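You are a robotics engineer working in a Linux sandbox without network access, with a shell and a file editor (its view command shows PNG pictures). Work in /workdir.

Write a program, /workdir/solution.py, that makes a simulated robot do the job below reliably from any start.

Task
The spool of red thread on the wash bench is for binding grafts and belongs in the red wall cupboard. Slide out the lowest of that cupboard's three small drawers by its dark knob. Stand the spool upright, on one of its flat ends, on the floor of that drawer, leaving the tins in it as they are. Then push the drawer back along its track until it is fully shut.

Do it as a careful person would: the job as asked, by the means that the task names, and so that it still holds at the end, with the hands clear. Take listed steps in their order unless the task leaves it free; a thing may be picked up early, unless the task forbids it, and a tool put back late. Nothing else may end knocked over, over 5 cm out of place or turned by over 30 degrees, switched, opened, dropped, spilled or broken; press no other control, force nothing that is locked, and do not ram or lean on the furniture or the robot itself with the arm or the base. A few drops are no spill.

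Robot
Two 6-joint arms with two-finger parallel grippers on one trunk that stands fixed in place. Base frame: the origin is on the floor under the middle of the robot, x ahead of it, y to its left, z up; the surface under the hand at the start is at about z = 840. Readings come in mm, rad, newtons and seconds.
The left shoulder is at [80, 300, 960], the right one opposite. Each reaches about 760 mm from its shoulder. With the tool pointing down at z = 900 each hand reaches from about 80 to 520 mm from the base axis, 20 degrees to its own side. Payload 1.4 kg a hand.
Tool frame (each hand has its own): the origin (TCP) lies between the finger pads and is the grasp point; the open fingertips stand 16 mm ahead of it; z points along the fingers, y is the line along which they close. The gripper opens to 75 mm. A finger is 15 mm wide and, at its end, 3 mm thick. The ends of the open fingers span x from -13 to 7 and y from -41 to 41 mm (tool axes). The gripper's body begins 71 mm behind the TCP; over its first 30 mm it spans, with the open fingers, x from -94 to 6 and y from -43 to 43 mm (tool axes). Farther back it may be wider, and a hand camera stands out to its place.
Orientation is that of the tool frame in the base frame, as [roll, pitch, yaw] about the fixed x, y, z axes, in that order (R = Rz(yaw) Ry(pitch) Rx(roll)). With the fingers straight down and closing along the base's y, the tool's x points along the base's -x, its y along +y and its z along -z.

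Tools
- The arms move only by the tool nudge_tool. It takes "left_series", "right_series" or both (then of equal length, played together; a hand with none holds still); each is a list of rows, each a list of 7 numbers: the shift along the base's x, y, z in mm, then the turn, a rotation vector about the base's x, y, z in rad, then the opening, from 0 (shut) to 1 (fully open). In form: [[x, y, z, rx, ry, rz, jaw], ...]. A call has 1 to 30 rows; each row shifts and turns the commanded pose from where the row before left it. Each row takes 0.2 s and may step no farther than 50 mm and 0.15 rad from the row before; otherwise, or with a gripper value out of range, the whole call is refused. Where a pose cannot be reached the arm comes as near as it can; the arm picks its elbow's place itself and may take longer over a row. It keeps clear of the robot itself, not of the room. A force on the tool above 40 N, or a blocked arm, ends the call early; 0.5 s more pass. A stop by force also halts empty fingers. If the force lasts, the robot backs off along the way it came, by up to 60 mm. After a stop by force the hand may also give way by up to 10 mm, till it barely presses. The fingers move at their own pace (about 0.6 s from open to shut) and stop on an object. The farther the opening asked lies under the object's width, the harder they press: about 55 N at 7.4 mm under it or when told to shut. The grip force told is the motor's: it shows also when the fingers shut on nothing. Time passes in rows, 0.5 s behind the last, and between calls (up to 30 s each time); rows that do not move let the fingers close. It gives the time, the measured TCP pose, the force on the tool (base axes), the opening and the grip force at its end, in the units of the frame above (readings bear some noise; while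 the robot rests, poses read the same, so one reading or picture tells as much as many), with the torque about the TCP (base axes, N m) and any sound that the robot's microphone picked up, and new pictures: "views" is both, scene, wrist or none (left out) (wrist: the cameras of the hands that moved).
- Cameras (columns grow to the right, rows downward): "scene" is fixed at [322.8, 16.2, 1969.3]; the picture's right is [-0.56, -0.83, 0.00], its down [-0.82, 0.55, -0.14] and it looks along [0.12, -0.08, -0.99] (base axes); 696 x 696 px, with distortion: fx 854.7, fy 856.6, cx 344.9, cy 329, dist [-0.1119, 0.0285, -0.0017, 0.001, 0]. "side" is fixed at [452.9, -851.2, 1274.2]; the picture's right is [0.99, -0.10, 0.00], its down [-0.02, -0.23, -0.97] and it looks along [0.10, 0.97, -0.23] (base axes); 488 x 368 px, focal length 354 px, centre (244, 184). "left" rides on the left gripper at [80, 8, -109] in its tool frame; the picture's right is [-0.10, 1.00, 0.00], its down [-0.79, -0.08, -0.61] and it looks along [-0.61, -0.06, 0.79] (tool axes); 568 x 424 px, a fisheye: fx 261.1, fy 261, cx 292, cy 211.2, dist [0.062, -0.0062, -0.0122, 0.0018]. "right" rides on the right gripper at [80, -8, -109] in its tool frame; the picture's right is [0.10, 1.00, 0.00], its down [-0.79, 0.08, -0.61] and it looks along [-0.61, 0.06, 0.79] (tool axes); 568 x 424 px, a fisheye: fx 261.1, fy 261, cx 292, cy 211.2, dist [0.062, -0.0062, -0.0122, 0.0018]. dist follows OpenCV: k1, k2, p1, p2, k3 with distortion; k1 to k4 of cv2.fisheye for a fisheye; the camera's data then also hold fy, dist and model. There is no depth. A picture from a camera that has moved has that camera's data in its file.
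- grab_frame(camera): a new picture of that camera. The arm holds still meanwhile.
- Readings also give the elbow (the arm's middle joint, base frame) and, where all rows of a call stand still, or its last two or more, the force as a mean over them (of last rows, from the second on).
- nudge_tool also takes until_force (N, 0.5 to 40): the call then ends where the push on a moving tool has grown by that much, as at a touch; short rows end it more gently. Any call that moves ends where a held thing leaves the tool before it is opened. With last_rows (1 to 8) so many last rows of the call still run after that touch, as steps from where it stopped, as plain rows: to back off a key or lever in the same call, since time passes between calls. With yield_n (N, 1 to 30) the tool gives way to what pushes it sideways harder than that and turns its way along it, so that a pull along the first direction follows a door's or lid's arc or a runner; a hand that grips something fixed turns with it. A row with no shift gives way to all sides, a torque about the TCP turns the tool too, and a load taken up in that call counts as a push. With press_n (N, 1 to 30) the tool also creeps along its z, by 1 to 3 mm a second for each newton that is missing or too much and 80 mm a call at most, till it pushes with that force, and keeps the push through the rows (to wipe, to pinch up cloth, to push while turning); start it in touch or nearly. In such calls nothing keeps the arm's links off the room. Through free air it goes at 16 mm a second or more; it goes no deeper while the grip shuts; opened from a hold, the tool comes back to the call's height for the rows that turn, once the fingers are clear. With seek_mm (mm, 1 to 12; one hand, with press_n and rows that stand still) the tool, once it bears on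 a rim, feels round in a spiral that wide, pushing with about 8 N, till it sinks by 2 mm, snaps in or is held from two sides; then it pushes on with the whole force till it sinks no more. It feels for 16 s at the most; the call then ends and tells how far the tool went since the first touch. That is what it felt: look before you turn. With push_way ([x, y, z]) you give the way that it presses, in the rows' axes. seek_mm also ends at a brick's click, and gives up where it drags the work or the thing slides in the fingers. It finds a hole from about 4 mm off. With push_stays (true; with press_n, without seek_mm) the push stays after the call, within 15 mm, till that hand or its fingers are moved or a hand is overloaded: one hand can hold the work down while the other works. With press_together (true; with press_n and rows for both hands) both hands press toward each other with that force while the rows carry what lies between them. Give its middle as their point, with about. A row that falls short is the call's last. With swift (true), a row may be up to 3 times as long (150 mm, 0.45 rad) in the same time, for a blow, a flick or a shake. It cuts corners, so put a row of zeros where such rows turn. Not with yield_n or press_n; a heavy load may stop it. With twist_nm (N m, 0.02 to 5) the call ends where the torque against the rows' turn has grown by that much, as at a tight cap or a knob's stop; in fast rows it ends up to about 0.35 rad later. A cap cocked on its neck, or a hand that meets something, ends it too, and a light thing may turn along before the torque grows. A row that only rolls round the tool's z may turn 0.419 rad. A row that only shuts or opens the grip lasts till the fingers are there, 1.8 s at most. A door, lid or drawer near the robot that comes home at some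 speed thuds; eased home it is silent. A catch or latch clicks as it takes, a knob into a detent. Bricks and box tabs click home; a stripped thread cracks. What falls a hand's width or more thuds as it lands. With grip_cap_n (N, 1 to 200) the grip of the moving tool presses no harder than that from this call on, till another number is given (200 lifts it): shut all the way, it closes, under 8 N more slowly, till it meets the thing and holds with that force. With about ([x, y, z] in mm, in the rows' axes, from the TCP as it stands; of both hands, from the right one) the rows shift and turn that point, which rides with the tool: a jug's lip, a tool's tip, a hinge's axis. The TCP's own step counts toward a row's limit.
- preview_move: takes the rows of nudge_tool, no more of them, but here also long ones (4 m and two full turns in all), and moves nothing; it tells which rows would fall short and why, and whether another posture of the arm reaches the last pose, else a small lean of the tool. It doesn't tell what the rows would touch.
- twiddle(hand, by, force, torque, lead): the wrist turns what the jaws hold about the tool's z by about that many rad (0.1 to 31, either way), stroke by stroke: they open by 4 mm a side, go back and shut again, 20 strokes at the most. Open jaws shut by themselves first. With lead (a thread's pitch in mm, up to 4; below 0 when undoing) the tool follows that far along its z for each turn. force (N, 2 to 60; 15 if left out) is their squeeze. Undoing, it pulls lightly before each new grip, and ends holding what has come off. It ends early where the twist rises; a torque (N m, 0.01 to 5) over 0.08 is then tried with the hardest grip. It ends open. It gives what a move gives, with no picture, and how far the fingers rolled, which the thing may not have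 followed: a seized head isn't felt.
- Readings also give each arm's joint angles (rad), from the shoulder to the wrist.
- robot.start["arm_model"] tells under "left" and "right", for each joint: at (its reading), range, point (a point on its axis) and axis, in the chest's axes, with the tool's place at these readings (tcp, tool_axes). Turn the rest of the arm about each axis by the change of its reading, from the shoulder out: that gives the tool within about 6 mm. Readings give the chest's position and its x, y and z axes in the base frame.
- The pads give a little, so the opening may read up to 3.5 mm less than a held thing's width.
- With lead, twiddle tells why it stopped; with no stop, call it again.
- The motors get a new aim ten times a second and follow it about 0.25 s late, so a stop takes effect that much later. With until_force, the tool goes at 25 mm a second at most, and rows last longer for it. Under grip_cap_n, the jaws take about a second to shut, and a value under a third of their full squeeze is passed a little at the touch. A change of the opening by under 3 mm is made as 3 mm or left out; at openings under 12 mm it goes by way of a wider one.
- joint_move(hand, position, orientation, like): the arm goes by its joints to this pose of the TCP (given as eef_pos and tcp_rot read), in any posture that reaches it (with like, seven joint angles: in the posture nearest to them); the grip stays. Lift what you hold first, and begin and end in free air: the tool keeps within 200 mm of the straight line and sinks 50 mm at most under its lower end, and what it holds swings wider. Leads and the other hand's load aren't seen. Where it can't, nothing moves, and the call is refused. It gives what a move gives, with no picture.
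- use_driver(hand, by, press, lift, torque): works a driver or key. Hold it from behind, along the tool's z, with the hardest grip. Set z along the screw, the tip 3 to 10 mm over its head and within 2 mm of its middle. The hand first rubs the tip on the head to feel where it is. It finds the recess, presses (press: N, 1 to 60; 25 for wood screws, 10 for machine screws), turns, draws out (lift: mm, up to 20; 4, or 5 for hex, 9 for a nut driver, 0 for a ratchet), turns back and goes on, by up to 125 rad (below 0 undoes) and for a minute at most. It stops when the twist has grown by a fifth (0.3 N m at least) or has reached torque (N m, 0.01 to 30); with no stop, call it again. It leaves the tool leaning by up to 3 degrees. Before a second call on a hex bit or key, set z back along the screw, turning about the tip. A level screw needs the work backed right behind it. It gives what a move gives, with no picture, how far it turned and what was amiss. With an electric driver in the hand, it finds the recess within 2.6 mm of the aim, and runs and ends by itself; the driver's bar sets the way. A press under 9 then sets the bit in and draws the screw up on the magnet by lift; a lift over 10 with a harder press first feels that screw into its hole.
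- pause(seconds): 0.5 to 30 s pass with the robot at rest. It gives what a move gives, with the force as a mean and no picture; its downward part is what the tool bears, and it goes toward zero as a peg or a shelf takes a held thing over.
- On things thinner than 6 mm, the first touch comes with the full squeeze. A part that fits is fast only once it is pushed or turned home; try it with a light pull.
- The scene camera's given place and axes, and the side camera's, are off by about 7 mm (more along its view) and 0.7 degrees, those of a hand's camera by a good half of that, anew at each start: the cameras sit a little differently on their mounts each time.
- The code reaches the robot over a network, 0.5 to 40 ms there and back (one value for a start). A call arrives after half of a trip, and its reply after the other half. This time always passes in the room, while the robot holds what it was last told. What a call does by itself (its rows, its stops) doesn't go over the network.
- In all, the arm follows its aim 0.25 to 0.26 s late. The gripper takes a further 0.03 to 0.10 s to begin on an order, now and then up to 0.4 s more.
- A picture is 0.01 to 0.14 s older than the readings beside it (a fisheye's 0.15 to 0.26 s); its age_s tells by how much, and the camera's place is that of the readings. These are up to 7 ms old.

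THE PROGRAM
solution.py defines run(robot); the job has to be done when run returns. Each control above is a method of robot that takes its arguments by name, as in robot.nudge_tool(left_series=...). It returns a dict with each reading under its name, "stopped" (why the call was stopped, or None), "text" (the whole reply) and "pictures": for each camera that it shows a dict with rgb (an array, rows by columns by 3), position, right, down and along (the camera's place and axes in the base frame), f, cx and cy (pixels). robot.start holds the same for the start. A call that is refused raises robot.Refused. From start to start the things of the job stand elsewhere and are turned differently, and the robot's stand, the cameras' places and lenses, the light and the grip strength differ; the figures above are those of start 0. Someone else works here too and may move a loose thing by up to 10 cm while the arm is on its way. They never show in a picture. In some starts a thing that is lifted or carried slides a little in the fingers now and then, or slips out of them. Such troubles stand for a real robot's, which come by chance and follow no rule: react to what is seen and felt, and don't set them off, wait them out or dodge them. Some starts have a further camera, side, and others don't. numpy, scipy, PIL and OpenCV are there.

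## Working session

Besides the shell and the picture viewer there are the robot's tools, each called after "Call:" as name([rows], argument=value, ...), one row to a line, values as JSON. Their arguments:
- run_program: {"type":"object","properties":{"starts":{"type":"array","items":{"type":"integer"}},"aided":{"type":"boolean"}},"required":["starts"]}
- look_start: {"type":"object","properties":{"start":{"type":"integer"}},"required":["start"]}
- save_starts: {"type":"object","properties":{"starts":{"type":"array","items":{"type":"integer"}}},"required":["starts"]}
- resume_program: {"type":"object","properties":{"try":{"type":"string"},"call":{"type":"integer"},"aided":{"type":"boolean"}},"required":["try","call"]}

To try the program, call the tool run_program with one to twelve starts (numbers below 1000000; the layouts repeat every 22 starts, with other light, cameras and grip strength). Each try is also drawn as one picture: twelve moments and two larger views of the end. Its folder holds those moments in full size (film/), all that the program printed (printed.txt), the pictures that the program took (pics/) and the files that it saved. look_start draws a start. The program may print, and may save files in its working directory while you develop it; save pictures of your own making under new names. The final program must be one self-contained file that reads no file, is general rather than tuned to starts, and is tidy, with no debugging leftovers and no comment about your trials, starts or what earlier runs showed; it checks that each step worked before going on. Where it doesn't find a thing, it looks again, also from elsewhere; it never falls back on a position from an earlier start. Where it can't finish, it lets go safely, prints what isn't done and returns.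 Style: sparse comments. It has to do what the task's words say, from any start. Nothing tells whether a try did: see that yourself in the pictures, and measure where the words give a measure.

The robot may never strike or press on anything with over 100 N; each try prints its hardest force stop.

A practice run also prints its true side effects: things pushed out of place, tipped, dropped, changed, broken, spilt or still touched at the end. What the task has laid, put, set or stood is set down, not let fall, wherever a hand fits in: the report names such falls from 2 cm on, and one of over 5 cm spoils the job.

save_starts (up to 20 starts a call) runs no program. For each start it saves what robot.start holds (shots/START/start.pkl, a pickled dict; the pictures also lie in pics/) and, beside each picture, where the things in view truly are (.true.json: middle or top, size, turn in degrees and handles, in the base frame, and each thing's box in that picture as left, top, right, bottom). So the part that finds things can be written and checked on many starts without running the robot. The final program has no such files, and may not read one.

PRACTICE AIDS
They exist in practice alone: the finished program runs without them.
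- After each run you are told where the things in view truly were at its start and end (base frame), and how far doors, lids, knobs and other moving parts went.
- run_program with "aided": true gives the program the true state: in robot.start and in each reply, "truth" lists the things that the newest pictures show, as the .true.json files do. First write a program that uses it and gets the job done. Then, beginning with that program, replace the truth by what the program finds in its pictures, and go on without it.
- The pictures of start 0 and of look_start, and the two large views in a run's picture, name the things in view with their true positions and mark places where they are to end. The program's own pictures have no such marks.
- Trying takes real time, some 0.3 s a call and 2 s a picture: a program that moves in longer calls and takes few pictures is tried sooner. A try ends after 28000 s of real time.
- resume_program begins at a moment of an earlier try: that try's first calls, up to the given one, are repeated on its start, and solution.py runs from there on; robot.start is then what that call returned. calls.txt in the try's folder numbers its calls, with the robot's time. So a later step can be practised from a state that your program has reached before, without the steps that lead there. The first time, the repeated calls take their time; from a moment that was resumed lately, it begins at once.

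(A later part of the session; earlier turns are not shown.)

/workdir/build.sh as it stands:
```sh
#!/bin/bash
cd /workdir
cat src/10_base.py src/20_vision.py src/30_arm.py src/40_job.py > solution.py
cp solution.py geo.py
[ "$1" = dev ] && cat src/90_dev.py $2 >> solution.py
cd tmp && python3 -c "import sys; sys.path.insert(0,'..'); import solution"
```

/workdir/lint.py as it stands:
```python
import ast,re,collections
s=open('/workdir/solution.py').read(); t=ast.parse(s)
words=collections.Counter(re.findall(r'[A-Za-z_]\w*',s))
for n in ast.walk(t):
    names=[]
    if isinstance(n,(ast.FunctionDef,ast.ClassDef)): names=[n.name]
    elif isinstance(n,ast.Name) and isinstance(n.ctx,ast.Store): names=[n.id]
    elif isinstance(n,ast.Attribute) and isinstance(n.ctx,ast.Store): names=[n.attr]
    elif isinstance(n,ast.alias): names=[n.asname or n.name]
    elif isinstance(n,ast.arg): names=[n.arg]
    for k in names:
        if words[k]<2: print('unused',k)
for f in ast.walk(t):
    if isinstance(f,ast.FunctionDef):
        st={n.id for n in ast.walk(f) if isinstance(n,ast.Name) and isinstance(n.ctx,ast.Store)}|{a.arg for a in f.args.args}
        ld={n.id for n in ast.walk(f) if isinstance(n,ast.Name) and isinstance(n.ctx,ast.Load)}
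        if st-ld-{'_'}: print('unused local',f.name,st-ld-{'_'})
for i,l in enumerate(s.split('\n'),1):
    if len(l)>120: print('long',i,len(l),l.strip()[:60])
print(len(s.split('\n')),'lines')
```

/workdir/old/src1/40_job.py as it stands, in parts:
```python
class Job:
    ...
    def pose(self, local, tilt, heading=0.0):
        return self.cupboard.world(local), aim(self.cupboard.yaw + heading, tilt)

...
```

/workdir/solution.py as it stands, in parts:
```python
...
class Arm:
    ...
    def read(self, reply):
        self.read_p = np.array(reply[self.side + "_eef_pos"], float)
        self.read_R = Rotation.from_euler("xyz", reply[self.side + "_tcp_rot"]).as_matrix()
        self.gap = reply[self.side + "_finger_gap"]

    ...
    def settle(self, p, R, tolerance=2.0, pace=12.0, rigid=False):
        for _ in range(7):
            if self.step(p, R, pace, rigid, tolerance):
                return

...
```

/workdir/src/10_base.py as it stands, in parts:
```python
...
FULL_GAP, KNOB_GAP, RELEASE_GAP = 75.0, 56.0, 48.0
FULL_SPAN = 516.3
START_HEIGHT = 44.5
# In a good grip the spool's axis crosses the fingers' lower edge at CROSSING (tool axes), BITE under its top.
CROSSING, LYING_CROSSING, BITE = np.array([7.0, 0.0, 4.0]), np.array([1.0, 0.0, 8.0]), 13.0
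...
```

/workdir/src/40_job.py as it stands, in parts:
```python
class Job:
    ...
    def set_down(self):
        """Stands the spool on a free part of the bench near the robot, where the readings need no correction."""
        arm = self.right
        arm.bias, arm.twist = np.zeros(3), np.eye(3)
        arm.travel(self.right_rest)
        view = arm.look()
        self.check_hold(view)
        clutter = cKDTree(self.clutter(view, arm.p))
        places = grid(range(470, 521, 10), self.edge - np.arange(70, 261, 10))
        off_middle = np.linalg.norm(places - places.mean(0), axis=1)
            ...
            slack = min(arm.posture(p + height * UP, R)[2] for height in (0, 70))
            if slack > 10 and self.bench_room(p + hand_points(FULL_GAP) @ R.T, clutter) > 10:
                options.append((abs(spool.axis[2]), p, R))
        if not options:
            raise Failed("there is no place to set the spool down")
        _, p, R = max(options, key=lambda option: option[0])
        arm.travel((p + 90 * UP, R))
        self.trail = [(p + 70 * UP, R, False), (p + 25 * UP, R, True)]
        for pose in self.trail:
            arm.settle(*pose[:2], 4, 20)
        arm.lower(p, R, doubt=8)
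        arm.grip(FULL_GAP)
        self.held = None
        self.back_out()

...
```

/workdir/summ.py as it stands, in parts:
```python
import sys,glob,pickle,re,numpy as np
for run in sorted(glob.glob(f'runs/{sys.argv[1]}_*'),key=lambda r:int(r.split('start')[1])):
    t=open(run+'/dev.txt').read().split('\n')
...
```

```bash
cd /workdir && python3 - <<'E'
p='src/40_job.py'; s=open(p).read()
s=s.replace('''        for pose in self.trail:
            arm.settle(*pose[:2], 4, 20)
''','''        for above, _, _ in self.trail:
            arm.settle(above, R, 4, 20)
''')
s=s.replace('"""Stands the spool on a free part of the bench near the robot, where the readings need no correction."""','"""Stands the spool on a free part of the bench near the robot, where the arm sags least."""')
open(p,'w').write(s)
p='src/10_base.py'; s=open(p).read()
s=s.replace('''FULL_SPAN = 516.3
START_HEIGHT = 44.5
''','''FULL_SPAN = 516.3  # shoulder to wrist, with the elbow straight
START_HEIGHT = 44.5  # of the hands over the bench
''')
open(p,'w').write(s)
E
./build.sh && python3 lint.py && grep -n "open(\|pickle\|truth\|print(\|import " solution.py && grep -n "#" solution.py && cp solution.py old/final1.py && md5sum solution.py
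```

```text
1060 lines
7:import contextlib
8:import itertools
9:import math
10:from typing import NamedTuple
12:import cv2
13:import numpy as np
14:from scipy.interpolate import interp1d
15:from scipy.ndimage import binary_opening, map_coordinates
16:from scipy.spatial import cKDTree
17:from scipy.spatial.transform import Rotation, Slerp
1059:    print("Not done: " + "; ".join(undone) if undone else "Done: the spool stands in the drawer, and that is shut.")
23:# The cupboard's frame: origin at the tip of the lowest knob when shut, x into the cupboard, z up.
38:FULL_SPAN = 516.3  # shoulder to wrist, with the elbow straight
39:START_HEIGHT = 44.5  # of the hands over the bench
40:# In a good grip the spool's axis crosses the fingers' lower edge at CROSSING (tool axes), BITE under its top.
e3e5519196acf0b520e773aada1c3026  solution.py
```

Call:
run_program(starts=[5000,5001,5002,5003,5004,5005,5006,5007,5008,5009,5010])

```text
start 5000: the program ran to its end; ended at 166 s after 105 calls; force stops 0; side effects: none; picture: runs/028_start5000/film.png
truly, at the start (base frame, mm): grafting drawer middle [692.0, 20.0, 1158.0], slid to 0.0 (shut 0.0, open 158.0); thread spool middle [476.0, -237.0, 862.0], turned -178.0 degrees; soap tablet middle [409.0, -305.0, 849.0], turned -54.0 degrees; soap tablet middle [409.0, -250.0, 849.0], turned -66.0 degrees; soap tablet middle [339.0, -305.0, 849.0], turned -78.0 degrees; soap tablet middle [339.0, -250.0, 849.0], turned -90.0 degrees; well pump switch middle [476.0, 375.0, 752.0], turned to -30.0 degrees (shut -30.0, open 30.0); priming cock middle [515.0, 482.0, 830.0], turned to -0.0 degrees (shut 0.0, open 90.0); peg drawer middle [523.0, -406.0, 702.0], slid to 0.0 (shut 0.0, open 360.0); dish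 cloth middle [440.0, -566.0, 841.0], its own corners [[308.0, -494.0, 841.0], [309.0, -498.0, 843.0], [569.0, -498.0, 843.0], [570.0, -497.0, 841.0]], 53% lying open; pot of basil middle [710.0, -471.0, 965.0], turned -90.0 degrees
truly, at the end (base frame, mm): grafting drawer middle [692.0, 20.0, 1158.0], slid to -0.0 (shut 0.0, open 158.0); thread spool middle [721.0, -75.0, 1161.0], turned 142.0 degrees; soap tablet middle [409.0, -305.0, 849.0], turned -54.0 degrees; soap tablet middle [339.0, -305.0, 849.0], turned -78.0 degrees; soap tablet middle [409.0, -250.0, 849.0], turned -66.0 degrees; soap tablet middle [339.0, -250.0, 849.0], turned -90.0 degrees; dish cloth middle [440.0, -566.0, 841.0], its own corners [[308.0, -494.0, 841.0], [309.0, -498.0, 843.0], [569.0, -498.0, 843.0], [570.0, -497.0, 841.0]], 53% lying open; pot of basil middle [710.0, -471.0, 965.0], turned -90.0 degrees; peg drawer middle [523.0, -406.0, 702.0], slid to 0.0 (shut 0.0, open 360.0); plant tag drawer middle [692.0, 20.0, 1247.0], slid to 0.0 (shut 0.0, open 158.0); button drawer middle [736.0, -283.0, 1276.0], slid to 0.0 (shut 0.0, open 115.0); priming cock middle [515.0, 482.0, 830.0], turned to -0.0 degrees (shut 0.0, open 90.0); elastic drawer middle [736.0, -398.0, 1276.0], slid to 0.0 (shut 0.0, open 115.0); raffia drawer middle [692.0, 20.0, 1335.0], slid to 0.0 (shut 0.0, open 158.0); thimble drawer middle [736.0, -513.0, 1276.0], slid to 0.0 (shut 0.0, open 115.0)
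truly, parts that move: grafting drawer slides from 0 (shut) to 158 (open) mm: 0 at the start, 0 to 158.4 on the way, -0 at the end; well pump switch turns from -30 (shut) to 30 (open) degrees: -30 at the start, -30 to -30 on the way, -30 at the end; priming cock turns from 0 (shut) to 90 (open) degrees: -0 at the start, -0 to -0 on the way, -0 at the end; peg drawer slides from 0 (shut) to 360 (open) mm: 0 at the start, 0 to 0 on the way, 0 at the end; plant tag drawer slides from 0 (shut) to 158 (open) mm: 0 at the start, 0 to 0 on the way, 0 at the end; raffia drawer slides from 0 (shut) to 158 (open) mm: 0 at the start, 0 to 0 on the way, 0 at the end; button drawer slides from 0 (shut) to 115 (open) mm: 0 at the start, 0 to 0 on the way, 0 at the end; elastic drawer slides from 0 (shut) to 115 (open) mm: 0 at the start, 0 to 0 on the way, 0 at the end
Done: the spool stands in the drawer, and that is shut.

start 5001: the program ran to its end; ended at 181 s after 121 calls; force stops 0; side effects: none; picture: runs/028_start5001/film.png
truly, at the start (base frame, mm): grafting drawer middle [692.0, 20.0, 1158.0], slid to 0.0 (shut 0.0, open 158.0); thread spool middle [682.0, -296.0, 862.0], turned -5.0 degrees; soap tablet middle [390.0, -331.0, 849.0], turned -90.0 degrees; soap tablet middle [460.0, -331.0, 849.0], turned -66.0 degrees; soap tablet middle [390.0, -386.0, 849.0], turned -78.0 degrees; soap tablet middle [460.0, -386.0, 849.0], turned -54.0 degrees; well pump switch middle [476.0, 375.0, 752.0], turned to -30.0 degrees (shut -30.0, open 30.0); priming cock middle [515.0, 482.0, 830.0], turned to -0.0 degrees (shut 0.0, open 90.0); peg drawer middle [523.0, -406.0, 702.0], slid to 0.0 (shut 0.0, open 360.0); dish cloth middle [440.0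, -566.0, 841.0], its own corners [[308.0, -494.0, 841.0], [309.0, -498.0, 843.0], [569.0, -498.0, 843.0], [570.0, -497.0, 841.0]], 53% lying open; pot of basil middle [710.0, -471.0, 965.0], turned -90.0 degrees
truly, at the end (base frame, mm): grafting drawer middle [692.0, 20.0, 1158.0], slid to -0.0 (shut 0.0, open 158.0); thread spool middle [702.0, -80.0, 1161.0], turned 25.0 degrees; soap tablet middle [390.0, -331.0, 849.0], turned -90.0 degrees; soap tablet middle [390.0, -386.0, 849.0], turned -78.0 degrees; soap tablet middle [460.0, -331.0, 849.0], turned -66.0 degrees; soap tablet middle [460.0, -386.0, 849.0], turned -54.0 degrees; dish cloth middle [440.0, -566.0, 841.0], its own corners [[308.0, -494.0, 841.0], [309.0, -498.0, 843.0], [569.0, -498.0, 843.0], [570.0, -497.0, 841.0]], 53% lying open; peg drawer middle [523.0, -406.0, 702.0], slid to 0.0 (shut 0.0, open 360.0); pot of basil middle [710.0, -471.0, 965.0], turned -90.0 degrees; plant tag drawer middle [692.0, 20.0, 1247.0], slid to 0.0 (shut 0.0, open 158.0); well pump switch middle [476.0, 375.0, 752.0], turned to -30.0 degrees (shut -30.0, open 30.0); priming cock middle [515.0, 482.0, 830.0], turned to -0.0 degrees (shut 0.0, open 90.0); button drawer middle [736.0, -283.0, 1276.0], slid to 0.0 (shut 0.0, open 115.0); elastic drawer middle [736.0, -398.0, 1276.0], slid to 0.0 (shut 0.0, open 115.0); raffia drawer middle [692.0, 20.0, 1335.0], slid to 0.0 (shut 0.0, open 158.0)
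truly, parts that move: grafting drawer slides from 0 (shut) to 158 (open) mm: 0 at the start, 0 to 158.4 on the way, -0 at the end; well pump switch turns from -30 (shut) to 30 (open) degrees: -30 at the start, -30 to -30 on the way, -30 at the end; priming cock turns from 0 (shut) to 90 (open) degrees: -0 at the start, -0 to -0 on the way, -0 at the end; peg drawer slides from 0 (shut) to 360 (open) mm: 0 at the start, 0 to 0 on the way, 0 at the end; plant tag drawer slides from 0 (shut) to 158 (open) mm: 0 at the start, 0 to 0 on the way, 0 at the end; raffia drawer slides from 0 (shut) to 158 (open) mm: 0 at the start, 0 to 0 on the way, 0 at the end; button drawer slides from 0 (shut) to 115 (open) mm: 0 at the start, 0 to 0 on the way, 0 at the end; elastic drawer slides from 0 (shut) to 115 (open) mm: 0 at the start, 0 to 0 on the way, 0 at the end
Done: the spool stands in the drawer, and that is shut.

start 5002: the program ran to its end; ended at 168 s after 108 calls; force stops 0; side effects: none; picture: runs/028_start5002/film.png
truly, at the start (base frame, mm): grafting drawer middle [692.0, 20.0, 1158.0], slid to 0.0 (shut 0.0, open 158.0); thread spool middle [727.0, -216.0, 862.0], turned -89.0 degrees; soap tablet middle [483.0, -305.0, 849.0], turned -78.0 degrees; soap tablet middle [483.0, -250.0, 849.0], turned -90.0 degrees; soap tablet middle [553.0, -305.0, 849.0], turned -54.0 degrees; soap tablet middle [553.0, -250.0, 849.0], turned -66.0 degrees; well pump switch middle [476.0, 375.0, 752.0], turned to -30.0 degrees (shut -30.0, open 30.0); priming cock middle [515.0, 482.0, 830.0], turned to -0.0 degrees (shut 0.0, open 90.0); peg drawer middle [523.0, -406.0, 702.0], slid to 0.0 (shut 0.0, open 360.0); dish cloth middle [440.0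, -566.0, 841.0], its own corners [[308.0, -494.0, 841.0], [309.0, -498.0, 843.0], [569.0, -498.0, 843.0], [570.0, -497.0, 841.0]], 53% lying open; pot of basil middle [710.0, -471.0, 965.0], turned -90.0 degrees
truly, at the end (base frame, mm): grafting drawer middle [692.0, 20.0, 1158.0], slid to -0.0 (shut 0.0, open 158.0); thread spool middle [716.0, -76.0, 1161.0], turned -113.0 degrees; soap tablet middle [483.0, -305.0, 849.0], turned -78.0 degrees; soap tablet middle [483.0, -250.0, 849.0], turned -90.0 degrees; soap tablet middle [553.0, -305.0, 849.0], turned -54.0 degrees; soap tablet middle [553.0, -250.0, 849.0], turned -66.0 degrees; dish cloth middle [440.0, -566.0, 841.0], its own corners [[308.0, -494.0, 841.0], [309.0, -498.0, 843.0], [569.0, -498.0, 843.0], [570.0, -497.0, 841.0]], 53% lying open; pot of basil middle [710.0, -471.0, 965.0], turned -90.0 degrees; plant tag drawer middle [692.0, 20.0, 1247.0], slid to 0.0 (shut 0.0, open 158.0); well pump switch middle [476.0, 375.0, 752.0], turned to -30.0 degrees (shut -30.0, open 30.0); priming cock middle [515.0, 482.0, 830.0], turned to -0.0 degrees (shut 0.0, open 90.0); button drawer middle [736.0, -283.0, 1276.0], slid to 0.0 (shut 0.0, open 115.0); elastic drawer middle [736.0, -398.0, 1276.0], slid to 0.0 (shut 0.0, open 115.0); raffia drawer middle [692.0, 20.0, 1335.0], slid to 0.0 (shut 0.0, open 158.0)
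truly, parts that move: grafting drawer slides from 0 (shut) to 158 (open) mm: 0 at the start, 0 to 158.4 on the way, -0 at the end; well pump switch turns from -30 (shut) to 30 (open) degrees: -30 at the start, -30 to -30 on the way, -30 at the end; priming cock turns from 0 (shut) to 90 (open) degrees: -0 at the start, -0 to -0 on the way, -0 at the end; peg drawer slides from 0 (shut) to 360 (open) mm: 0 at the start, 0 to 0 on the way, 0 at the end; plant tag drawer slides from 0 (shut) to 158 (open) mm: 0 at the start, 0 to 0 on the way, 0 at the end; raffia drawer slides from 0 (shut) to 158 (open) mm: 0 at the start, 0 to 0 on the way, 0 at the end; button drawer slides from 0 (shut) to 115 (open) mm: 0 at the start, 0 to 0 on the way, 0 at the end; elastic drawer slides from 0 (shut) to 115 (open) mm: 0 at the start, 0 to 0 on the way, 0 at the end
Done: the spool stands in the drawer, and that is shut.

start 5003: the program ran to its end; ended at 173 s after 114 calls; force stops 0; side effects: none; picture: runs/028_start5003/film.png
truly, at the start (base frame, mm): grafting drawer middle [692.0, 20.0, 1158.0], slid to 0.0 (shut 0.0, open 158.0); thread spool middle [625.0, -248.0, 862.0], turned 10.0 degrees; grafting drawer top [730.0, 20.0, 1139.0], turned -90.0 degrees; soap tablet middle [425.0, -305.0, 849.0], turned -54.0 degrees; soap tablet middle [355.0, -305.0, 849.0], turned -78.0 degrees; soap tablet middle [425.0, -250.0, 849.0], turned -66.0 degrees; soap tablet middle [355.0, -250.0, 849.0], turned -90.0 degrees; well pump switch middle [476.0, 375.0, 752.0], turned to -30.0 degrees (shut -30.0, open 30.0); priming cock middle [515.0, 482.0, 830.0], turned to -0.0 degrees (shut 0.0, open 90.0); peg drawer middle [523.0, -406.0, 702.0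], slid to 0.0 (shut 0.0, open 360.0); dish cloth middle [440.0, -566.0, 841.0], its own corners [[308.0, -494.0, 841.0], [309.0, -498.0, 843.0], [569.0, -498.0, 843.0], [570.0, -497.0, 841.0]], 53% lying open; pot of basil middle [710.0, -471.0, 965.0], turned -90.0 degrees
truly, at the end (base frame, mm): grafting drawer middle [692.0, 20.0, 1158.0], slid to 0.0 (shut 0.0, open 158.0); thread spool middle [714.0, -77.0, 1161.0], turned 5.0 degrees; soap tablet middle [355.0, -305.0, 849.0], turned -78.0 degrees; soap tablet middle [425.0, -305.0, 849.0], turned -54.0 degrees; soap tablet middle [355.0, -250.0, 849.0], turned -90.0 degrees; soap tablet middle [425.0, -250.0, 849.0], turned -66.0 degrees; dish cloth middle [440.0, -566.0, 841.0], its own corners [[308.0, -494.0, 841.0], [309.0, -498.0, 843.0], [569.0, -498.0, 843.0], [570.0, -497.0, 841.0]], 53% lying open; peg drawer middle [523.0, -406.0, 702.0], slid to 0.0 (shut 0.0, open 360.0); pot of basil middle [710.0, -471.0, 965.0], turned -90.0 degrees; plant tag drawer middle [692.0, 20.0, 1247.0], slid to 0.0 (shut 0.0, open 158.0); well pump switch middle [476.0, 375.0, 752.0], turned to -30.0 degrees (shut -30.0, open 30.0); priming cock middle [515.0, 482.0, 830.0], turned to -0.0 degrees (shut 0.0, open 90.0); button drawer middle [736.0, -283.0, 1276.0], slid to 0.0 (shut 0.0, open 115.0); raffia drawer middle [692.0, 20.0, 1335.0], slid to 0.0 (shut 0.0, open 158.0); elastic drawer middle [736.0, -398.0, 1276.0], slid to 0.0 (shut 0.0, open 115.0)
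truly, parts that move: grafting drawer slides from 0 (shut) to 158 (open) mm: 0 at the start, 0 to 158.4 on the way, 0 at the end; well pump switch turns from -30 (shut) to 30 (open) degrees: -30 at the start, -30 to -30 on the way, -30 at the end; priming cock turns from 0 (shut) to 90 (open) degrees: -0 at the start, -0 to -0 on the way, -0 at the end; peg drawer slides from 0 (shut) to 360 (open) mm: 0 at the start, 0 to 0 on the way, 0 at the end; plant tag drawer slides from 0 (shut) to 158 (open) mm: 0 at the start, 0 to 0 on the way, 0 at the end; raffia drawer slides from 0 (shut) to 158 (open) mm: 0 at the start, 0 to 0 on the way, 0 at the end; button drawer slides from 0 (shut) to 115 (open) mm: 0 at the start, 0 to 0 on the way, 0 at the end; elastic drawer slides from 0 (shut) to 115 (open) mm: 0 at the start, 0 to 0 on the way, 0 at the end
Done: the spool stands in the drawer, and that is shut.

start 5004: the program ran to its end; ended at 186 s after 123 calls; force stops 0; side effects: none; picture: runs/028_start5004/film.png
truly, at the start (base frame, mm): grafting drawer middle [742.0, -30.0, 1158.0], slid to 0.0 (shut 0.0, open 158.0); thread spool middle [637.0, -320.0, 862.0], turned -86.0 degrees; soap tablet middle [440.0, -414.0, 849.0], turned -90.0 degrees; soap tablet middle [510.0, -414.0, 849.0], turned -66.0 degrees; soap tablet middle [440.0, -469.0, 849.0], turned -78.0 degrees; well pump switch middle [526.0, 325.0, 752.0], turned to -30.0 degrees (shut -30.0, open 30.0); soap tablet middle [510.0, -469.0, 849.0], turned -54.0 degrees; priming cock middle [565.0, 432.0, 830.0], turned to -0.0 degrees (shut 0.0, open 90.0); peg drawer middle [573.0, -456.0, 702.0], slid to 0.0 (shut 0.0, open 360.0); dish cloth middle [490.0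, -616.0, 841.0], its own corners [[358.0, -544.0, 841.0], [359.0, -548.0, 843.0], [619.0, -548.0, 843.0], [620.0, -547.0, 841.0]], 53% lying open; hand pump lever middle [220.0, 636.0, 993.0], turned to -0.0 degrees (shut 0.0, open 35.0); pot of basil middle [760.0, -521.0, 965.0], turned -90.0 degrees; suction valve middle [385.0, 600.0, 580.0], turned to 90.0 degrees (shut 0.0, open 90.0)
truly, at the end (base frame, mm): grafting drawer middle [742.0, -30.0, 1158.0], slid to 0.0 (shut 0.0, open 158.0); thread spool middle [772.0, -124.0, 1161.0], turned -79.0 degrees; soap tablet middle [440.0, -414.0, 849.0], turned -90.0 degrees; soap tablet middle [510.0, -414.0, 849.0], turned -66.0 degrees; soap tablet middle [440.0, -469.0, 849.0], turned -78.0 degrees; soap tablet middle [510.0, -469.0, 849.0], turned -54.0 degrees; dish cloth middle [490.0, -616.0, 841.0], its own corners [[358.0, -544.0, 841.0], [359.0, -548.0, 843.0], [619.0, -548.0, 843.0], [620.0, -547.0, 841.0]], 53% lying open; well pump switch middle [526.0, 325.0, 752.0], turned to -30.0 degrees (shut -30.0, open 30.0); priming cock middle [565.0, 432.0, 830.0], turned to -0.0 degrees (shut 0.0, open 90.0); peg drawer middle [573.0, -456.0, 702.0], slid to 0.0 (shut 0.0, open 360.0); pot of basil middle [760.0, -521.0, 965.0], turned -90.0 degrees; plant tag drawer middle [742.0, -30.0, 1247.0], slid to 0.0 (shut 0.0, open 158.0)
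truly, parts that move: grafting drawer slides from 0 (shut) to 158 (open) mm: 0 at the start, 0 to 158.4 on the way, 0 at the end; well pump switch turns from -30 (shut) to 30 (open) degrees: -30 at the start, -30 to -30 on the way, -30 at the end; priming cock turns from 0 (shut) to 90 (open) degrees: -0 at the start, -0 to -0 on the way, -0 at the end; peg drawer slides from 0 (shut) to 360 (open) mm: 0 at the start, 0 to 0 on the way, 0 at the end; hand pump lever turns from 0 (shut) to 35 (open) degrees: -0 at the start, -0 to -0 on the way, -0 at the end; suction valve turns from 0 (shut) to 90 (open) degrees: 90 at the start, 90 to 90 on the way, 90 at the end; plant tag drawer slides from 0 (shut) to 158 (open) mm: 0 at the start, 0 to 0 on the way, 0 at the end; raffia drawer slides from 0 (shut) to 158 (open) mm: 0 at the start, 0 to 0 on the way, 0 at the end
Done: the spool stands in the drawer, and that is shut.

start 5005: the program ran to its end; ended at 174 s after 112 calls; force stops 0; side effects: none; picture: runs/028_start5005/film.png
truly, at the start (base frame, mm): grafting drawer middle [742.0, -30.0, 1158.0], slid to 0.0 (shut 0.0, open 158.0); thread spool middle [584.0, -263.0, 862.0], turned 129.0 degrees; soap tablet middle [440.0, -363.0, 849.0], turned -90.0 degrees; soap tablet middle [440.0, -418.0, 849.0], turned -78.0 degrees; soap tablet middle [510.0, -363.0, 849.0], turned -66.0 degrees; soap tablet middle [510.0, -418.0, 849.0], turned -54.0 degrees; well pump switch middle [526.0, 325.0, 752.0], turned to -30.0 degrees (shut -30.0, open 30.0); priming cock middle [565.0, 432.0, 830.0], turned to -0.0 degrees (shut 0.0, open 90.0); peg drawer middle [573.0, -456.0, 702.0], slid to 0.0 (shut 0.0, open 360.0); dish cloth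 middle [490.0, -616.0, 841.0], its own corners [[358.0, -544.0, 841.0], [359.0, -548.0, 843.0], [619.0, -548.0, 843.0], [620.0, -547.0, 841.0]], 53% lying open; hand pump lever middle [220.0, 636.0, 993.0], turned to -0.0 degrees (shut 0.0, open 35.0); pot of basil middle [760.0, -521.0, 965.0], turned -90.0 degrees; suction valve middle [385.0, 600.0, 580.0], turned to 90.0 degrees (shut 0.0, open 90.0)
truly, at the end (base frame, mm): grafting drawer middle [742.0, -30.0, 1158.0], slid to 0.0 (shut 0.0, open 158.0); thread spool middle [777.0, -122.0, 1161.0], turned 140.0 degrees; soap tablet middle [440.0, -363.0, 849.0], turned -90.0 degrees; soap tablet middle [440.0, -418.0, 849.0], turned -78.0 degrees; soap tablet middle [510.0, -363.0, 849.0], turned -66.0 degrees; soap tablet middle [510.0, -418.0, 849.0], turned -54.0 degrees; dish cloth middle [490.0, -616.0, 841.0], its own corners [[358.0, -544.0, 841.0], [359.0, -548.0, 843.0], [619.0, -548.0, 843.0], [620.0, -547.0, 841.0]], 53% lying open; well pump switch middle [526.0, 325.0, 752.0], turned to -30.0 degrees (shut -30.0, open 30.0); priming cock middle [565.0, 432.0, 830.0], turned to -0.0 degrees (shut 0.0, open 90.0); peg drawer middle [573.0, -456.0, 702.0], slid to 0.0 (shut 0.0, open 360.0); pot of basil middle [760.0, -521.0, 965.0], turned -90.0 degrees; plant tag drawer middle [742.0, -30.0, 1247.0], slid to 0.0 (shut 0.0, open 158.0)
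truly, parts that move: grafting drawer slides from 0 (shut) to 158 (open) mm: 0 at the start, 0 to 158.4 on the way, 0 at the end; well pump switch turns from -30 (shut) to 30 (open) degrees: -30 at the start, -30 to -30 on the way, -30 at the end; priming cock turns from 0 (shut) to 90 (open) degrees: -0 at the start, -0 to -0 on the way, -0 at the end; peg drawer slides from 0 (shut) to 360 (open) mm: 0 at the start, 0 to 0 on the way, 0 at the end; hand pump lever turns from 0 (shut) to 35 (open) degrees: -0 at the start, -0 to -0 on the way, -0 at the end; suction valve turns from 0 (shut) to 90 (open) degrees: 90 at the start, 90 to 90 on the way, 90 at the end; plant tag drawer slides from 0 (shut) to 158 (open) mm: 0 at the start, 0 to 0 on the way, 0 at the end; raffia drawer slides from 0 (shut) to 158 (open) mm: 0 at the start, 0 to 0 on the way, 0 at the end
Done: the spool stands in the drawer, and that is shut.

start 5006: the program ran to its end; ended at 158 s after 103 calls; force stops 0; side effects: none; picture: runs/028_start5006/film.png
truly, at the start (base frame, mm): grafting drawer middle [692.0, 20.0, 1158.0], slid to 0.0 (shut 0.0, open 158.0); thread spool middle [602.0, -219.0, 862.0], turned 150.0 degrees; soap tablet middle [443.0, -305.0, 849.0], turned -78.0 degrees; soap tablet middle [443.0, -250.0, 849.0], turned -90.0 degrees; soap tablet middle [513.0, -305.0, 849.0], turned -54.0 degrees; soap tablet middle [513.0, -250.0, 849.0], turned -66.0 degrees; well pump switch middle [476.0, 375.0, 752.0], turned to -30.0 degrees (shut -30.0, open 30.0); priming cock middle [515.0, 482.0, 830.0], turned to -0.0 degrees (shut 0.0, open 90.0); peg drawer middle [523.0, -406.0, 702.0], slid to 0.0 (shut 0.0, open 360.0); dish cloth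 middle [440.0, -566.0, 841.0], its own corners [[308.0, -494.0, 841.0], [309.0, -498.0, 843.0], [569.0, -498.0, 843.0], [570.0, -497.0, 841.0]], 53% lying open; pot of basil middle [710.0, -471.0, 965.0], turned -90.0 degrees
truly, at the end (base frame, mm): grafting drawer middle [692.0, 20.0, 1158.0], slid to -0.0 (shut 0.0, open 158.0); thread spool middle [726.0, -72.0, 1161.0], turned 146.0 degrees; soap tablet middle [443.0, -305.0, 849.0], turned -78.0 degrees; soap tablet middle [443.0, -250.0, 849.0], turned -90.0 degrees; soap tablet middle [513.0, -305.0, 849.0], turned -54.0 degrees; soap tablet middle [513.0, -250.0, 849.0], turned -66.0 degrees; dish cloth middle [440.0, -566.0, 841.0], its own corners [[308.0, -494.0, 841.0], [309.0, -498.0, 843.0], [569.0, -498.0, 843.0], [570.0, -497.0, 841.0]], 53% lying open; peg drawer middle [523.0, -406.0, 702.0], slid to 0.0 (shut 0.0, open 360.0); pot of basil middle [710.0, -471.0, 965.0], turned -90.0 degrees; plant tag drawer middle [692.0, 20.0, 1247.0], slid to 0.0 (shut 0.0, open 158.0); well pump switch middle [476.0, 375.0, 752.0], turned to -30.0 degrees (shut -30.0, open 30.0); priming cock middle [515.0, 482.0, 830.0], turned to -0.0 degrees (shut 0.0, open 90.0); button drawer middle [736.0, -283.0, 1276.0], slid to 0.0 (shut 0.0, open 115.0); elastic drawer middle [736.0, -398.0, 1276.0], slid to 0.0 (shut 0.0, open 115.0); raffia drawer middle [692.0, 20.0, 1335.0], slid to 0.0 (shut 0.0, open 158.0); thimble drawer middle [736.0, -513.0, 1276.0], slid to 0.0 (shut 0.0, open 115.0)
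truly, parts that move: grafting drawer slides from 0 (shut) to 158 (open) mm: 0 at the start, 0 to 158.4 on the way, -0 at the end; well pump switch turns from -30 (shut) to 30 (open) degrees: -30 at the start, -30 to -30 on the way, -30 at the end; priming cock turns from 0 (shut) to 90 (open) degrees: -0 at the start, -0 to -0 on the way, -0 at the end; peg drawer slides from 0 (shut) to 360 (open) mm: 0 at the start, 0 to 0 on the way, 0 at the end; plant tag drawer slides from 0 (shut) to 158 (open) mm: 0 at the start, 0 to 0 on the way, 0 at the end; raffia drawer slides from 0 (shut) to 158 (open) mm: 0 at the start, 0 to 0 on the way, 0 at the end; button drawer slides from 0 (shut) to 115 (open) mm: 0 at the start, 0 to 0 on the way, 0 at the end; elastic drawer slides from 0 (shut) to 115 (open) mm: 0 at the start, 0 to 0 on the way, 0 at the end
Done: the spool stands in the drawer, and that is shut.

start 5007: the program ran to its end; ended at 188 s after 117 calls; force stops 0; side effects: none; picture: runs/028_start5007/film.png
truly, at the start (base frame, mm): grafting drawer middle [692.0, -30.0, 1158.0], slid to 0.0 (shut 0.0, open 158.0); thread spool middle [779.0, -279.0, 862.0], turned -111.0 degrees; soap tablet middle [545.0, -300.0, 849.0], turned -90.0 degrees; soap tablet middle [545.0, -355.0, 849.0], turned -78.0 degrees; well pump switch middle [476.0, 325.0, 752.0], turned to -30.0 degrees (shut -30.0, open 30.0); priming cock middle [515.0, 432.0, 830.0], turned to -0.0 degrees (shut 0.0, open 90.0); soap tablet middle [615.0, -300.0, 849.0], turned -66.0 degrees; soap tablet middle [615.0, -355.0, 849.0], turned -54.0 degrees; peg drawer middle [523.0, -456.0, 702.0], slid to 0.0 (shut 0.0, open 360.0); dish cloth middle [440.0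, -616.0, 841.0], its own corners [[308.0, -544.0, 841.0], [309.0, -548.0, 843.0], [569.0, -548.0, 843.0], [570.0, -547.0, 841.0]], 53% lying open; pot of basil middle [710.0, -521.0, 965.0], turned -90.0 degrees; hand pump lever middle [170.0, 636.0, 993.0], turned to -0.0 degrees (shut 0.0, open 35.0); suction valve middle [335.0, 600.0, 580.0], turned to 90.0 degrees (shut 0.0, open 90.0)
truly, at the end (base frame, mm): grafting drawer middle [692.0, -30.0, 1158.0], slid to 0.0 (shut 0.0, open 158.0); thread spool middle [712.0, -125.0, 1161.0], turned -153.0 degrees; soap tablet middle [545.0, -355.0, 849.0], turned -78.0 degrees; soap tablet middle [545.0, -300.0, 849.0], turned -90.0 degrees; soap tablet middle [615.0, -355.0, 849.0], turned -54.0 degrees; soap tablet middle [615.0, -300.0, 849.0], turned -66.0 degrees; dish cloth middle [440.0, -616.0, 841.0], its own corners [[308.0, -544.0, 841.0], [309.0, -548.0, 843.0], [569.0, -548.0, 843.0], [570.0, -547.0, 841.0]], 53% lying open; priming cock middle [515.0, 432.0, 830.0], turned to -0.0 degrees (shut 0.0, open 90.0); well pump switch middle [476.0, 325.0, 752.0], turned to -30.0 degrees (shut -30.0, open 30.0); peg drawer middle [523.0, -456.0, 702.0], slid to 0.0 (shut 0.0, open 360.0); pot of basil middle [710.0, -521.0, 965.0], turned -90.0 degrees; plant tag drawer middle [692.0, -30.0, 1247.0], slid to 0.0 (shut 0.0, open 158.0); button drawer middle [736.0, -333.0, 1276.0], slid to 0.0 (shut 0.0, open 115.0); elastic drawer middle [736.0, -448.0, 1276.0], slid to 0.0 (shut 0.0, open 115.0)
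truly, parts that move: grafting drawer slides from 0 (shut) to 158 (open) mm: 0 at the start, 0 to 158.4 on the way, 0 at the end; well pump switch turns from -30 (shut) to 30 (open) degrees: -30 at the start, -30 to -30 on the way, -30 at the end; priming cock turns from 0 (shut) to 90 (open) degrees: -0 at the start, -0 to -0 on the way, -0 at the end; peg drawer slides from 0 (shut) to 360 (open) mm: 0 at the start, 0 to 0 on the way, 0 at the end; hand pump lever turns from 0 (shut) to 35 (open) degrees: -0 at the start, -0 to -0 on the way, -0 at the end; suction valve turns from 0 (shut) to 90 (open) degrees: 90 at the start, 90 to 90 on the way, 90 at the end; plant tag drawer slides from 0 (shut) to 158 (open) mm: 0 at the start, 0 to 0 on the way, 0 at the end; button drawer slides from 0 (shut) to 115 (open) mm: 0 at the start, 0 to 0 on the way, 0 at the end
Done: the spool stands in the drawer, and that is shut.

start 5008: the program ran to its end; ended at 159 s after 104 calls; force stops 0; side effects: none; picture: runs/028_start5008/film.png
truly, at the start (base frame, mm): grafting drawer middle [692.0, 20.0, 1158.0], slid to 0.0 (shut 0.0, open 158.0); thread spool middle [617.0, -254.0, 862.0], turned 36.0 degrees; soap tablet middle [390.0, -294.0, 849.0], turned -90.0 degrees; soap tablet middle [390.0, -349.0, 849.0], turned -78.0 degrees; soap tablet middle [460.0, -294.0, 849.0], turned -66.0 degrees; soap tablet middle [460.0, -349.0, 849.0], turned -54.0 degrees; well pump switch middle [476.0, 375.0, 752.0], turned to -30.0 degrees (shut -30.0, open 30.0); priming cock middle [515.0, 482.0, 830.0], turned to -0.0 degrees (shut 0.0, open 90.0); peg drawer middle [523.0, -406.0, 702.0], slid to 0.0 (shut 0.0, open 360.0); dish cloth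 middle [440.0, -566.0, 841.0], its own corners [[308.0, -494.0, 841.0], [309.0, -498.0, 843.0], [569.0, -498.0, 843.0], [570.0, -497.0, 841.0]], 53% lying open; pot of basil middle [710.0, -471.0, 965.0], turned -90.0 degrees
truly, at the end (base frame, mm): grafting drawer middle [692.0, 20.0, 1158.0], slid to -0.0 (shut 0.0, open 158.0); thread spool middle [721.0, -76.0, 1161.0], turned 44.0 degrees; soap tablet middle [390.0, -349.0, 849.0], turned -78.0 degrees; soap tablet middle [390.0, -294.0, 849.0], turned -90.0 degrees; soap tablet middle [460.0, -349.0, 849.0], turned -54.0 degrees; soap tablet middle [460.0, -294.0, 849.0], turned -66.0 degrees; dish cloth middle [440.0, -566.0, 841.0], its own corners [[308.0, -494.0, 841.0], [309.0, -498.0, 843.0], [569.0, -498.0, 843.0], [570.0, -497.0, 841.0]], 53% lying open; peg drawer middle [523.0, -406.0, 702.0], slid to 0.0 (shut 0.0, open 360.0); pot of basil middle [710.0, -471.0, 965.0], turned -90.0 degrees; plant tag drawer middle [692.0, 20.0, 1247.0], slid to 0.0 (shut 0.0, open 158.0); well pump switch middle [476.0, 375.0, 752.0], turned to -30.0 degrees (shut -30.0, open 30.0); priming cock middle [515.0, 482.0, 830.0], turned to -0.0 degrees (shut 0.0, open 90.0); button drawer middle [736.0, -283.0, 1276.0], slid to 0.0 (shut 0.0, open 115.0); elastic drawer middle [736.0, -398.0, 1276.0], slid to 0.0 (shut 0.0, open 115.0); raffia drawer middle [692.0, 20.0, 1335.0], slid to 0.0 (shut 0.0, open 158.0)
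truly, parts that move: grafting drawer slides from 0 (shut) to 158 (open) mm: 0 at the start, 0 to 158.4 on the way, -0 at the end; well pump switch turns from -30 (shut) to 30 (open) degrees: -30 at the start, -30 to -30 on the way, -30 at the end; priming cock turns from 0 (shut) to 90 (open) degrees: -0 at the start, -0 to -0 on the way, -0 at the end; peg drawer slides from 0 (shut) to 360 (open) mm: 0 at the start, 0 to 0 on the way, 0 at the end; plant tag drawer slides from 0 (shut) to 158 (open) mm: 0 at the start, 0 to 0 on the way, 0 at the end; raffia drawer slides from 0 (shut) to 158 (open) mm: 0 at the start, 0 to 0 on the way, 0 at the end; button drawer slides from 0 (shut) to 115 (open) mm: 0 at the start, 0 to 0 on the way, 0 at the end; elastic drawer slides from 0 (shut) to 115 (open) mm: 0 at the start, 0 to 0 on the way, 0 at the end
Done: the spool stands in the drawer, and that is shut.

start 5009: the program ran to its end; ended at 175 s after 115 calls; force stops 0; side effects: none; picture: runs/028_start5009/film.png
truly, at the start (base frame, mm): grafting drawer middle [692.0, 20.0, 1158.0], slid to 0.0 (shut 0.0, open 158.0); thread spool middle [668.0, -288.0, 862.0], turned -7.0 degrees; soap tablet middle [427.0, -305.0, 849.0], turned -78.0 degrees; soap tablet middle [427.0, -250.0, 849.0], turned -90.0 degrees; soap tablet middle [497.0, -305.0, 849.0], turned -54.0 degrees; soap tablet middle [497.0, -250.0, 849.0], turned -66.0 degrees; well pump switch middle [476.0, 375.0, 752.0], turned to -30.0 degrees (shut -30.0, open 30.0); priming cock middle [515.0, 482.0, 830.0], turned to -0.0 degrees (shut 0.0, open 90.0); peg drawer middle [523.0, -406.0, 702.0], slid to 0.0 (shut 0.0, open 360.0); dish cloth middle [440.0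, -566.0, 841.0], its own corners [[308.0, -494.0, 841.0], [309.0, -498.0, 843.0], [569.0, -498.0, 843.0], [570.0, -497.0, 841.0]], 53% lying open; pot of basil middle [710.0, -471.0, 965.0], turned -90.0 degrees
truly, at the end (base frame, mm): grafting drawer middle [692.0, 20.0, 1158.0], slid to -0.0 (shut 0.0, open 158.0); thread spool middle [723.0, -76.0, 1161.0], turned 1.0 degrees; soap tablet middle [427.0, -305.0, 849.0], turned -78.0 degrees; soap tablet middle [427.0, -250.0, 849.0], turned -90.0 degrees; soap tablet middle [497.0, -305.0, 849.0], turned -54.0 degrees; soap tablet middle [497.0, -250.0, 849.0], turned -66.0 degrees; dish cloth middle [440.0, -566.0, 841.0], its own corners [[308.0, -494.0, 841.0], [309.0, -498.0, 843.0], [569.0, -498.0, 843.0], [570.0, -497.0, 841.0]], 53% lying open; peg drawer middle [523.0, -406.0, 702.0], slid to 0.0 (shut 0.0, open 360.0); pot of basil middle [710.0, -471.0, 965.0], turned -90.0 degrees; plant tag drawer middle [692.0, 20.0, 1247.0], slid to 0.0 (shut 0.0, open 158.0); well pump switch middle [476.0, 375.0, 752.0], turned to -30.0 degrees (shut -30.0, open 30.0); priming cock middle [515.0, 482.0, 830.0], turned to -0.0 degrees (shut 0.0, open 90.0); button drawer middle [736.0, -283.0, 1276.0], slid to 0.0 (shut 0.0, open 115.0); elastic drawer middle [736.0, -398.0, 1276.0], slid to 0.0 (shut 0.0, open 115.0); raffia drawer middle [692.0, 20.0, 1335.0], slid to 0.0 (shut 0.0, open 158.0); thimble drawer middle [736.0, -513.0, 1276.0], slid to 0.0 (shut 0.0, open 115.0)
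truly, parts that move: grafting drawer slides from 0 (shut) to 158 (open) mm: 0 at the start, 0 to 158.4 on the way, -0 at the end; well pump switch turns from -30 (shut) to 30 (open) degrees: -30 at the start, -30 to -30 on the way, -30 at the end; priming cock turns from 0 (shut) to 90 (open) degrees: -0 at the start, -0 to -0 on the way, -0 at the end; peg drawer slides from 0 (shut) to 360 (open) mm: 0 at the start, 0 to 0 on the way, 0 at the end; plant tag drawer slides from 0 (shut) to 158 (open) mm: 0 at the start, 0 to 0 on the way, 0 at the end; raffia drawer slides from 0 (shut) to 158 (open) mm: 0 at the start, 0 to 0 on the way, 0 at the end; button drawer slides from 0 (shut) to 115 (open) mm: 0 at the start, 0 to 0 on the way, 0 at the end; elastic drawer slides from 0 (shut) to 115 (open) mm: 0 at the start, 0 to 0 on the way, 0 at the end
Done: the spool stands in the drawer, and that is shut.

start 5010: the program ran to its end; ended at 163 s after 107 calls; force stops 0; side effects: none; picture: runs/028_start5010/film.png
truly, at the start (base frame, mm): grafting drawer middle [692.0, 20.0, 1158.0], slid to 0.0 (shut 0.0, open 158.0); thread spool middle [518.0, -217.0, 862.0], turned 93.0 degrees; soap tablet middle [390.0, -282.0, 849.0], turned -90.0 degrees; soap tablet middle [390.0, -337.0, 849.0], turned -78.0 degrees; soap tablet middle [460.0, -282.0, 849.0], turned -66.0 degrees; soap tablet middle [460.0, -337.0, 849.0], turned -54.0 degrees; well pump switch middle [476.0, 375.0, 752.0], turned to -30.0 degrees (shut -30.0, open 30.0); priming cock middle [515.0, 482.0, 830.0], turned to -0.0 degrees (shut 0.0, open 90.0); peg drawer middle [523.0, -406.0, 702.0], slid to 0.0 (shut 0.0, open 360.0); dish cloth middle [440.0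, -566.0, 841.0], its own corners [[308.0, -494.0, 841.0], [309.0, -498.0, 843.0], [569.0, -498.0, 843.0], [570.0, -497.0, 841.0]], 53% lying open; pot of basil middle [710.0, -471.0, 965.0], turned -90.0 degrees
truly, at the end (base frame, mm): grafting drawer middle [692.0, 20.0, 1158.0], slid to -0.0 (shut 0.0, open 158.0); thread spool middle [724.0, -74.0, 1161.0], turned 95.0 degrees; soap tablet middle [390.0, -337.0, 849.0], turned -78.0 degrees; soap tablet middle [390.0, -282.0, 849.0], turned -90.0 degrees; soap tablet middle [460.0, -337.0, 849.0], turned -54.0 degrees; soap tablet middle [460.0, -282.0, 849.0], turned -66.0 degrees; dish cloth middle [440.0, -566.0, 841.0], its own corners [[308.0, -494.0, 841.0], [309.0, -498.0, 843.0], [569.0, -498.0, 843.0], [570.0, -497.0, 841.0]], 53% lying open; peg drawer middle [523.0, -406.0, 702.0], slid to 0.0 (shut 0.0, open 360.0); pot of basil middle [710.0, -471.0, 965.0], turned -90.0 degrees; plant tag drawer middle [692.0, 20.0, 1247.0], slid to 0.0 (shut 0.0, open 158.0); well pump switch middle [476.0, 375.0, 752.0], turned to -30.0 degrees (shut -30.0, open 30.0); priming cock middle [515.0, 482.0, 830.0], turned to -0.0 degrees (shut 0.0, open 90.0); button drawer middle [736.0, -283.0, 1276.0], slid to 0.0 (shut 0.0, open 115.0); elastic drawer middle [736.0, -398.0, 1276.0], slid to 0.0 (shut 0.0, open 115.0); raffia drawer middle [692.0, 20.0, 1335.0], slid to 0.0 (shut 0.0, open 158.0)
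truly, parts that move: grafting drawer slides from 0 (shut) to 158 (open) mm: 0 at the start, 0 to 158.4 on the way, -0 at the end; well pump switch turns from -30 (shut) to 30 (open) degrees: -30 at the start, -30 to -30 on the way, -30 at the end; priming cock turns from 0 (shut) to 90 (open) degrees: -0 at the start, -0 to -0 on the way, -0 at the end; peg drawer slides from 0 (shut) to 360 (open) mm: 0 at the start, 0 to 0 on the way, 0 at the end; plant tag drawer slides from 0 (shut) to 158 (open) mm: 0 at the start, 0 to 0 on the way, 0 at the end; raffia drawer slides from 0 (shut) to 158 (open) mm: 0 at the start, 0 to 0 on the way, 0 at the end; button drawer slides from 0 (shut) to 115 (open) mm: 0 at the start, 0 to 0 on the way, 0 at the end; elastic drawer slides from 0 (shut) to 115 (open) mm: 0 at the start, 0 to 0 on the way, 0 at the end
Done: the spool stands in the drawer, and that is shut.
```

```bash
cd /workdir && md5sum solution.py old/final1.py && cat > sheet.py <<'E'
import sys,glob,cv2,numpy as np
ims=[]
for d in sorted(glob.glob(f'runs/{sys.argv[1]}_*')):
    f=sorted(glob.glob(d+'/pics/*scene.png'))[-1]
    im=cv2.imread(f); h,w=im.shape[:2]
    im=cv2.resize(im[0:int(h*.5),int(w*.0):int(w*.6)],(360,300)); im=(255*(im/255.)**.6).astype(np.uint8)
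    cv2.putText(im,d[-4:],(5,18),0,.6,(0,255,255),2); ims.append(im)
while len(ims)%4: ims.append(0*ims[0])
cv2.imwrite('tmp/sheet.png',np.vstack([np.hstack(ims[i:i+4]) for i in range(0,len(ims),4)]))
E
python3 sheet.py 028
```

```text
e3e5519196acf0b520e773aada1c3026  solution.py
e3e5519196acf0b520e773aada1c3026  old/final1.py
```

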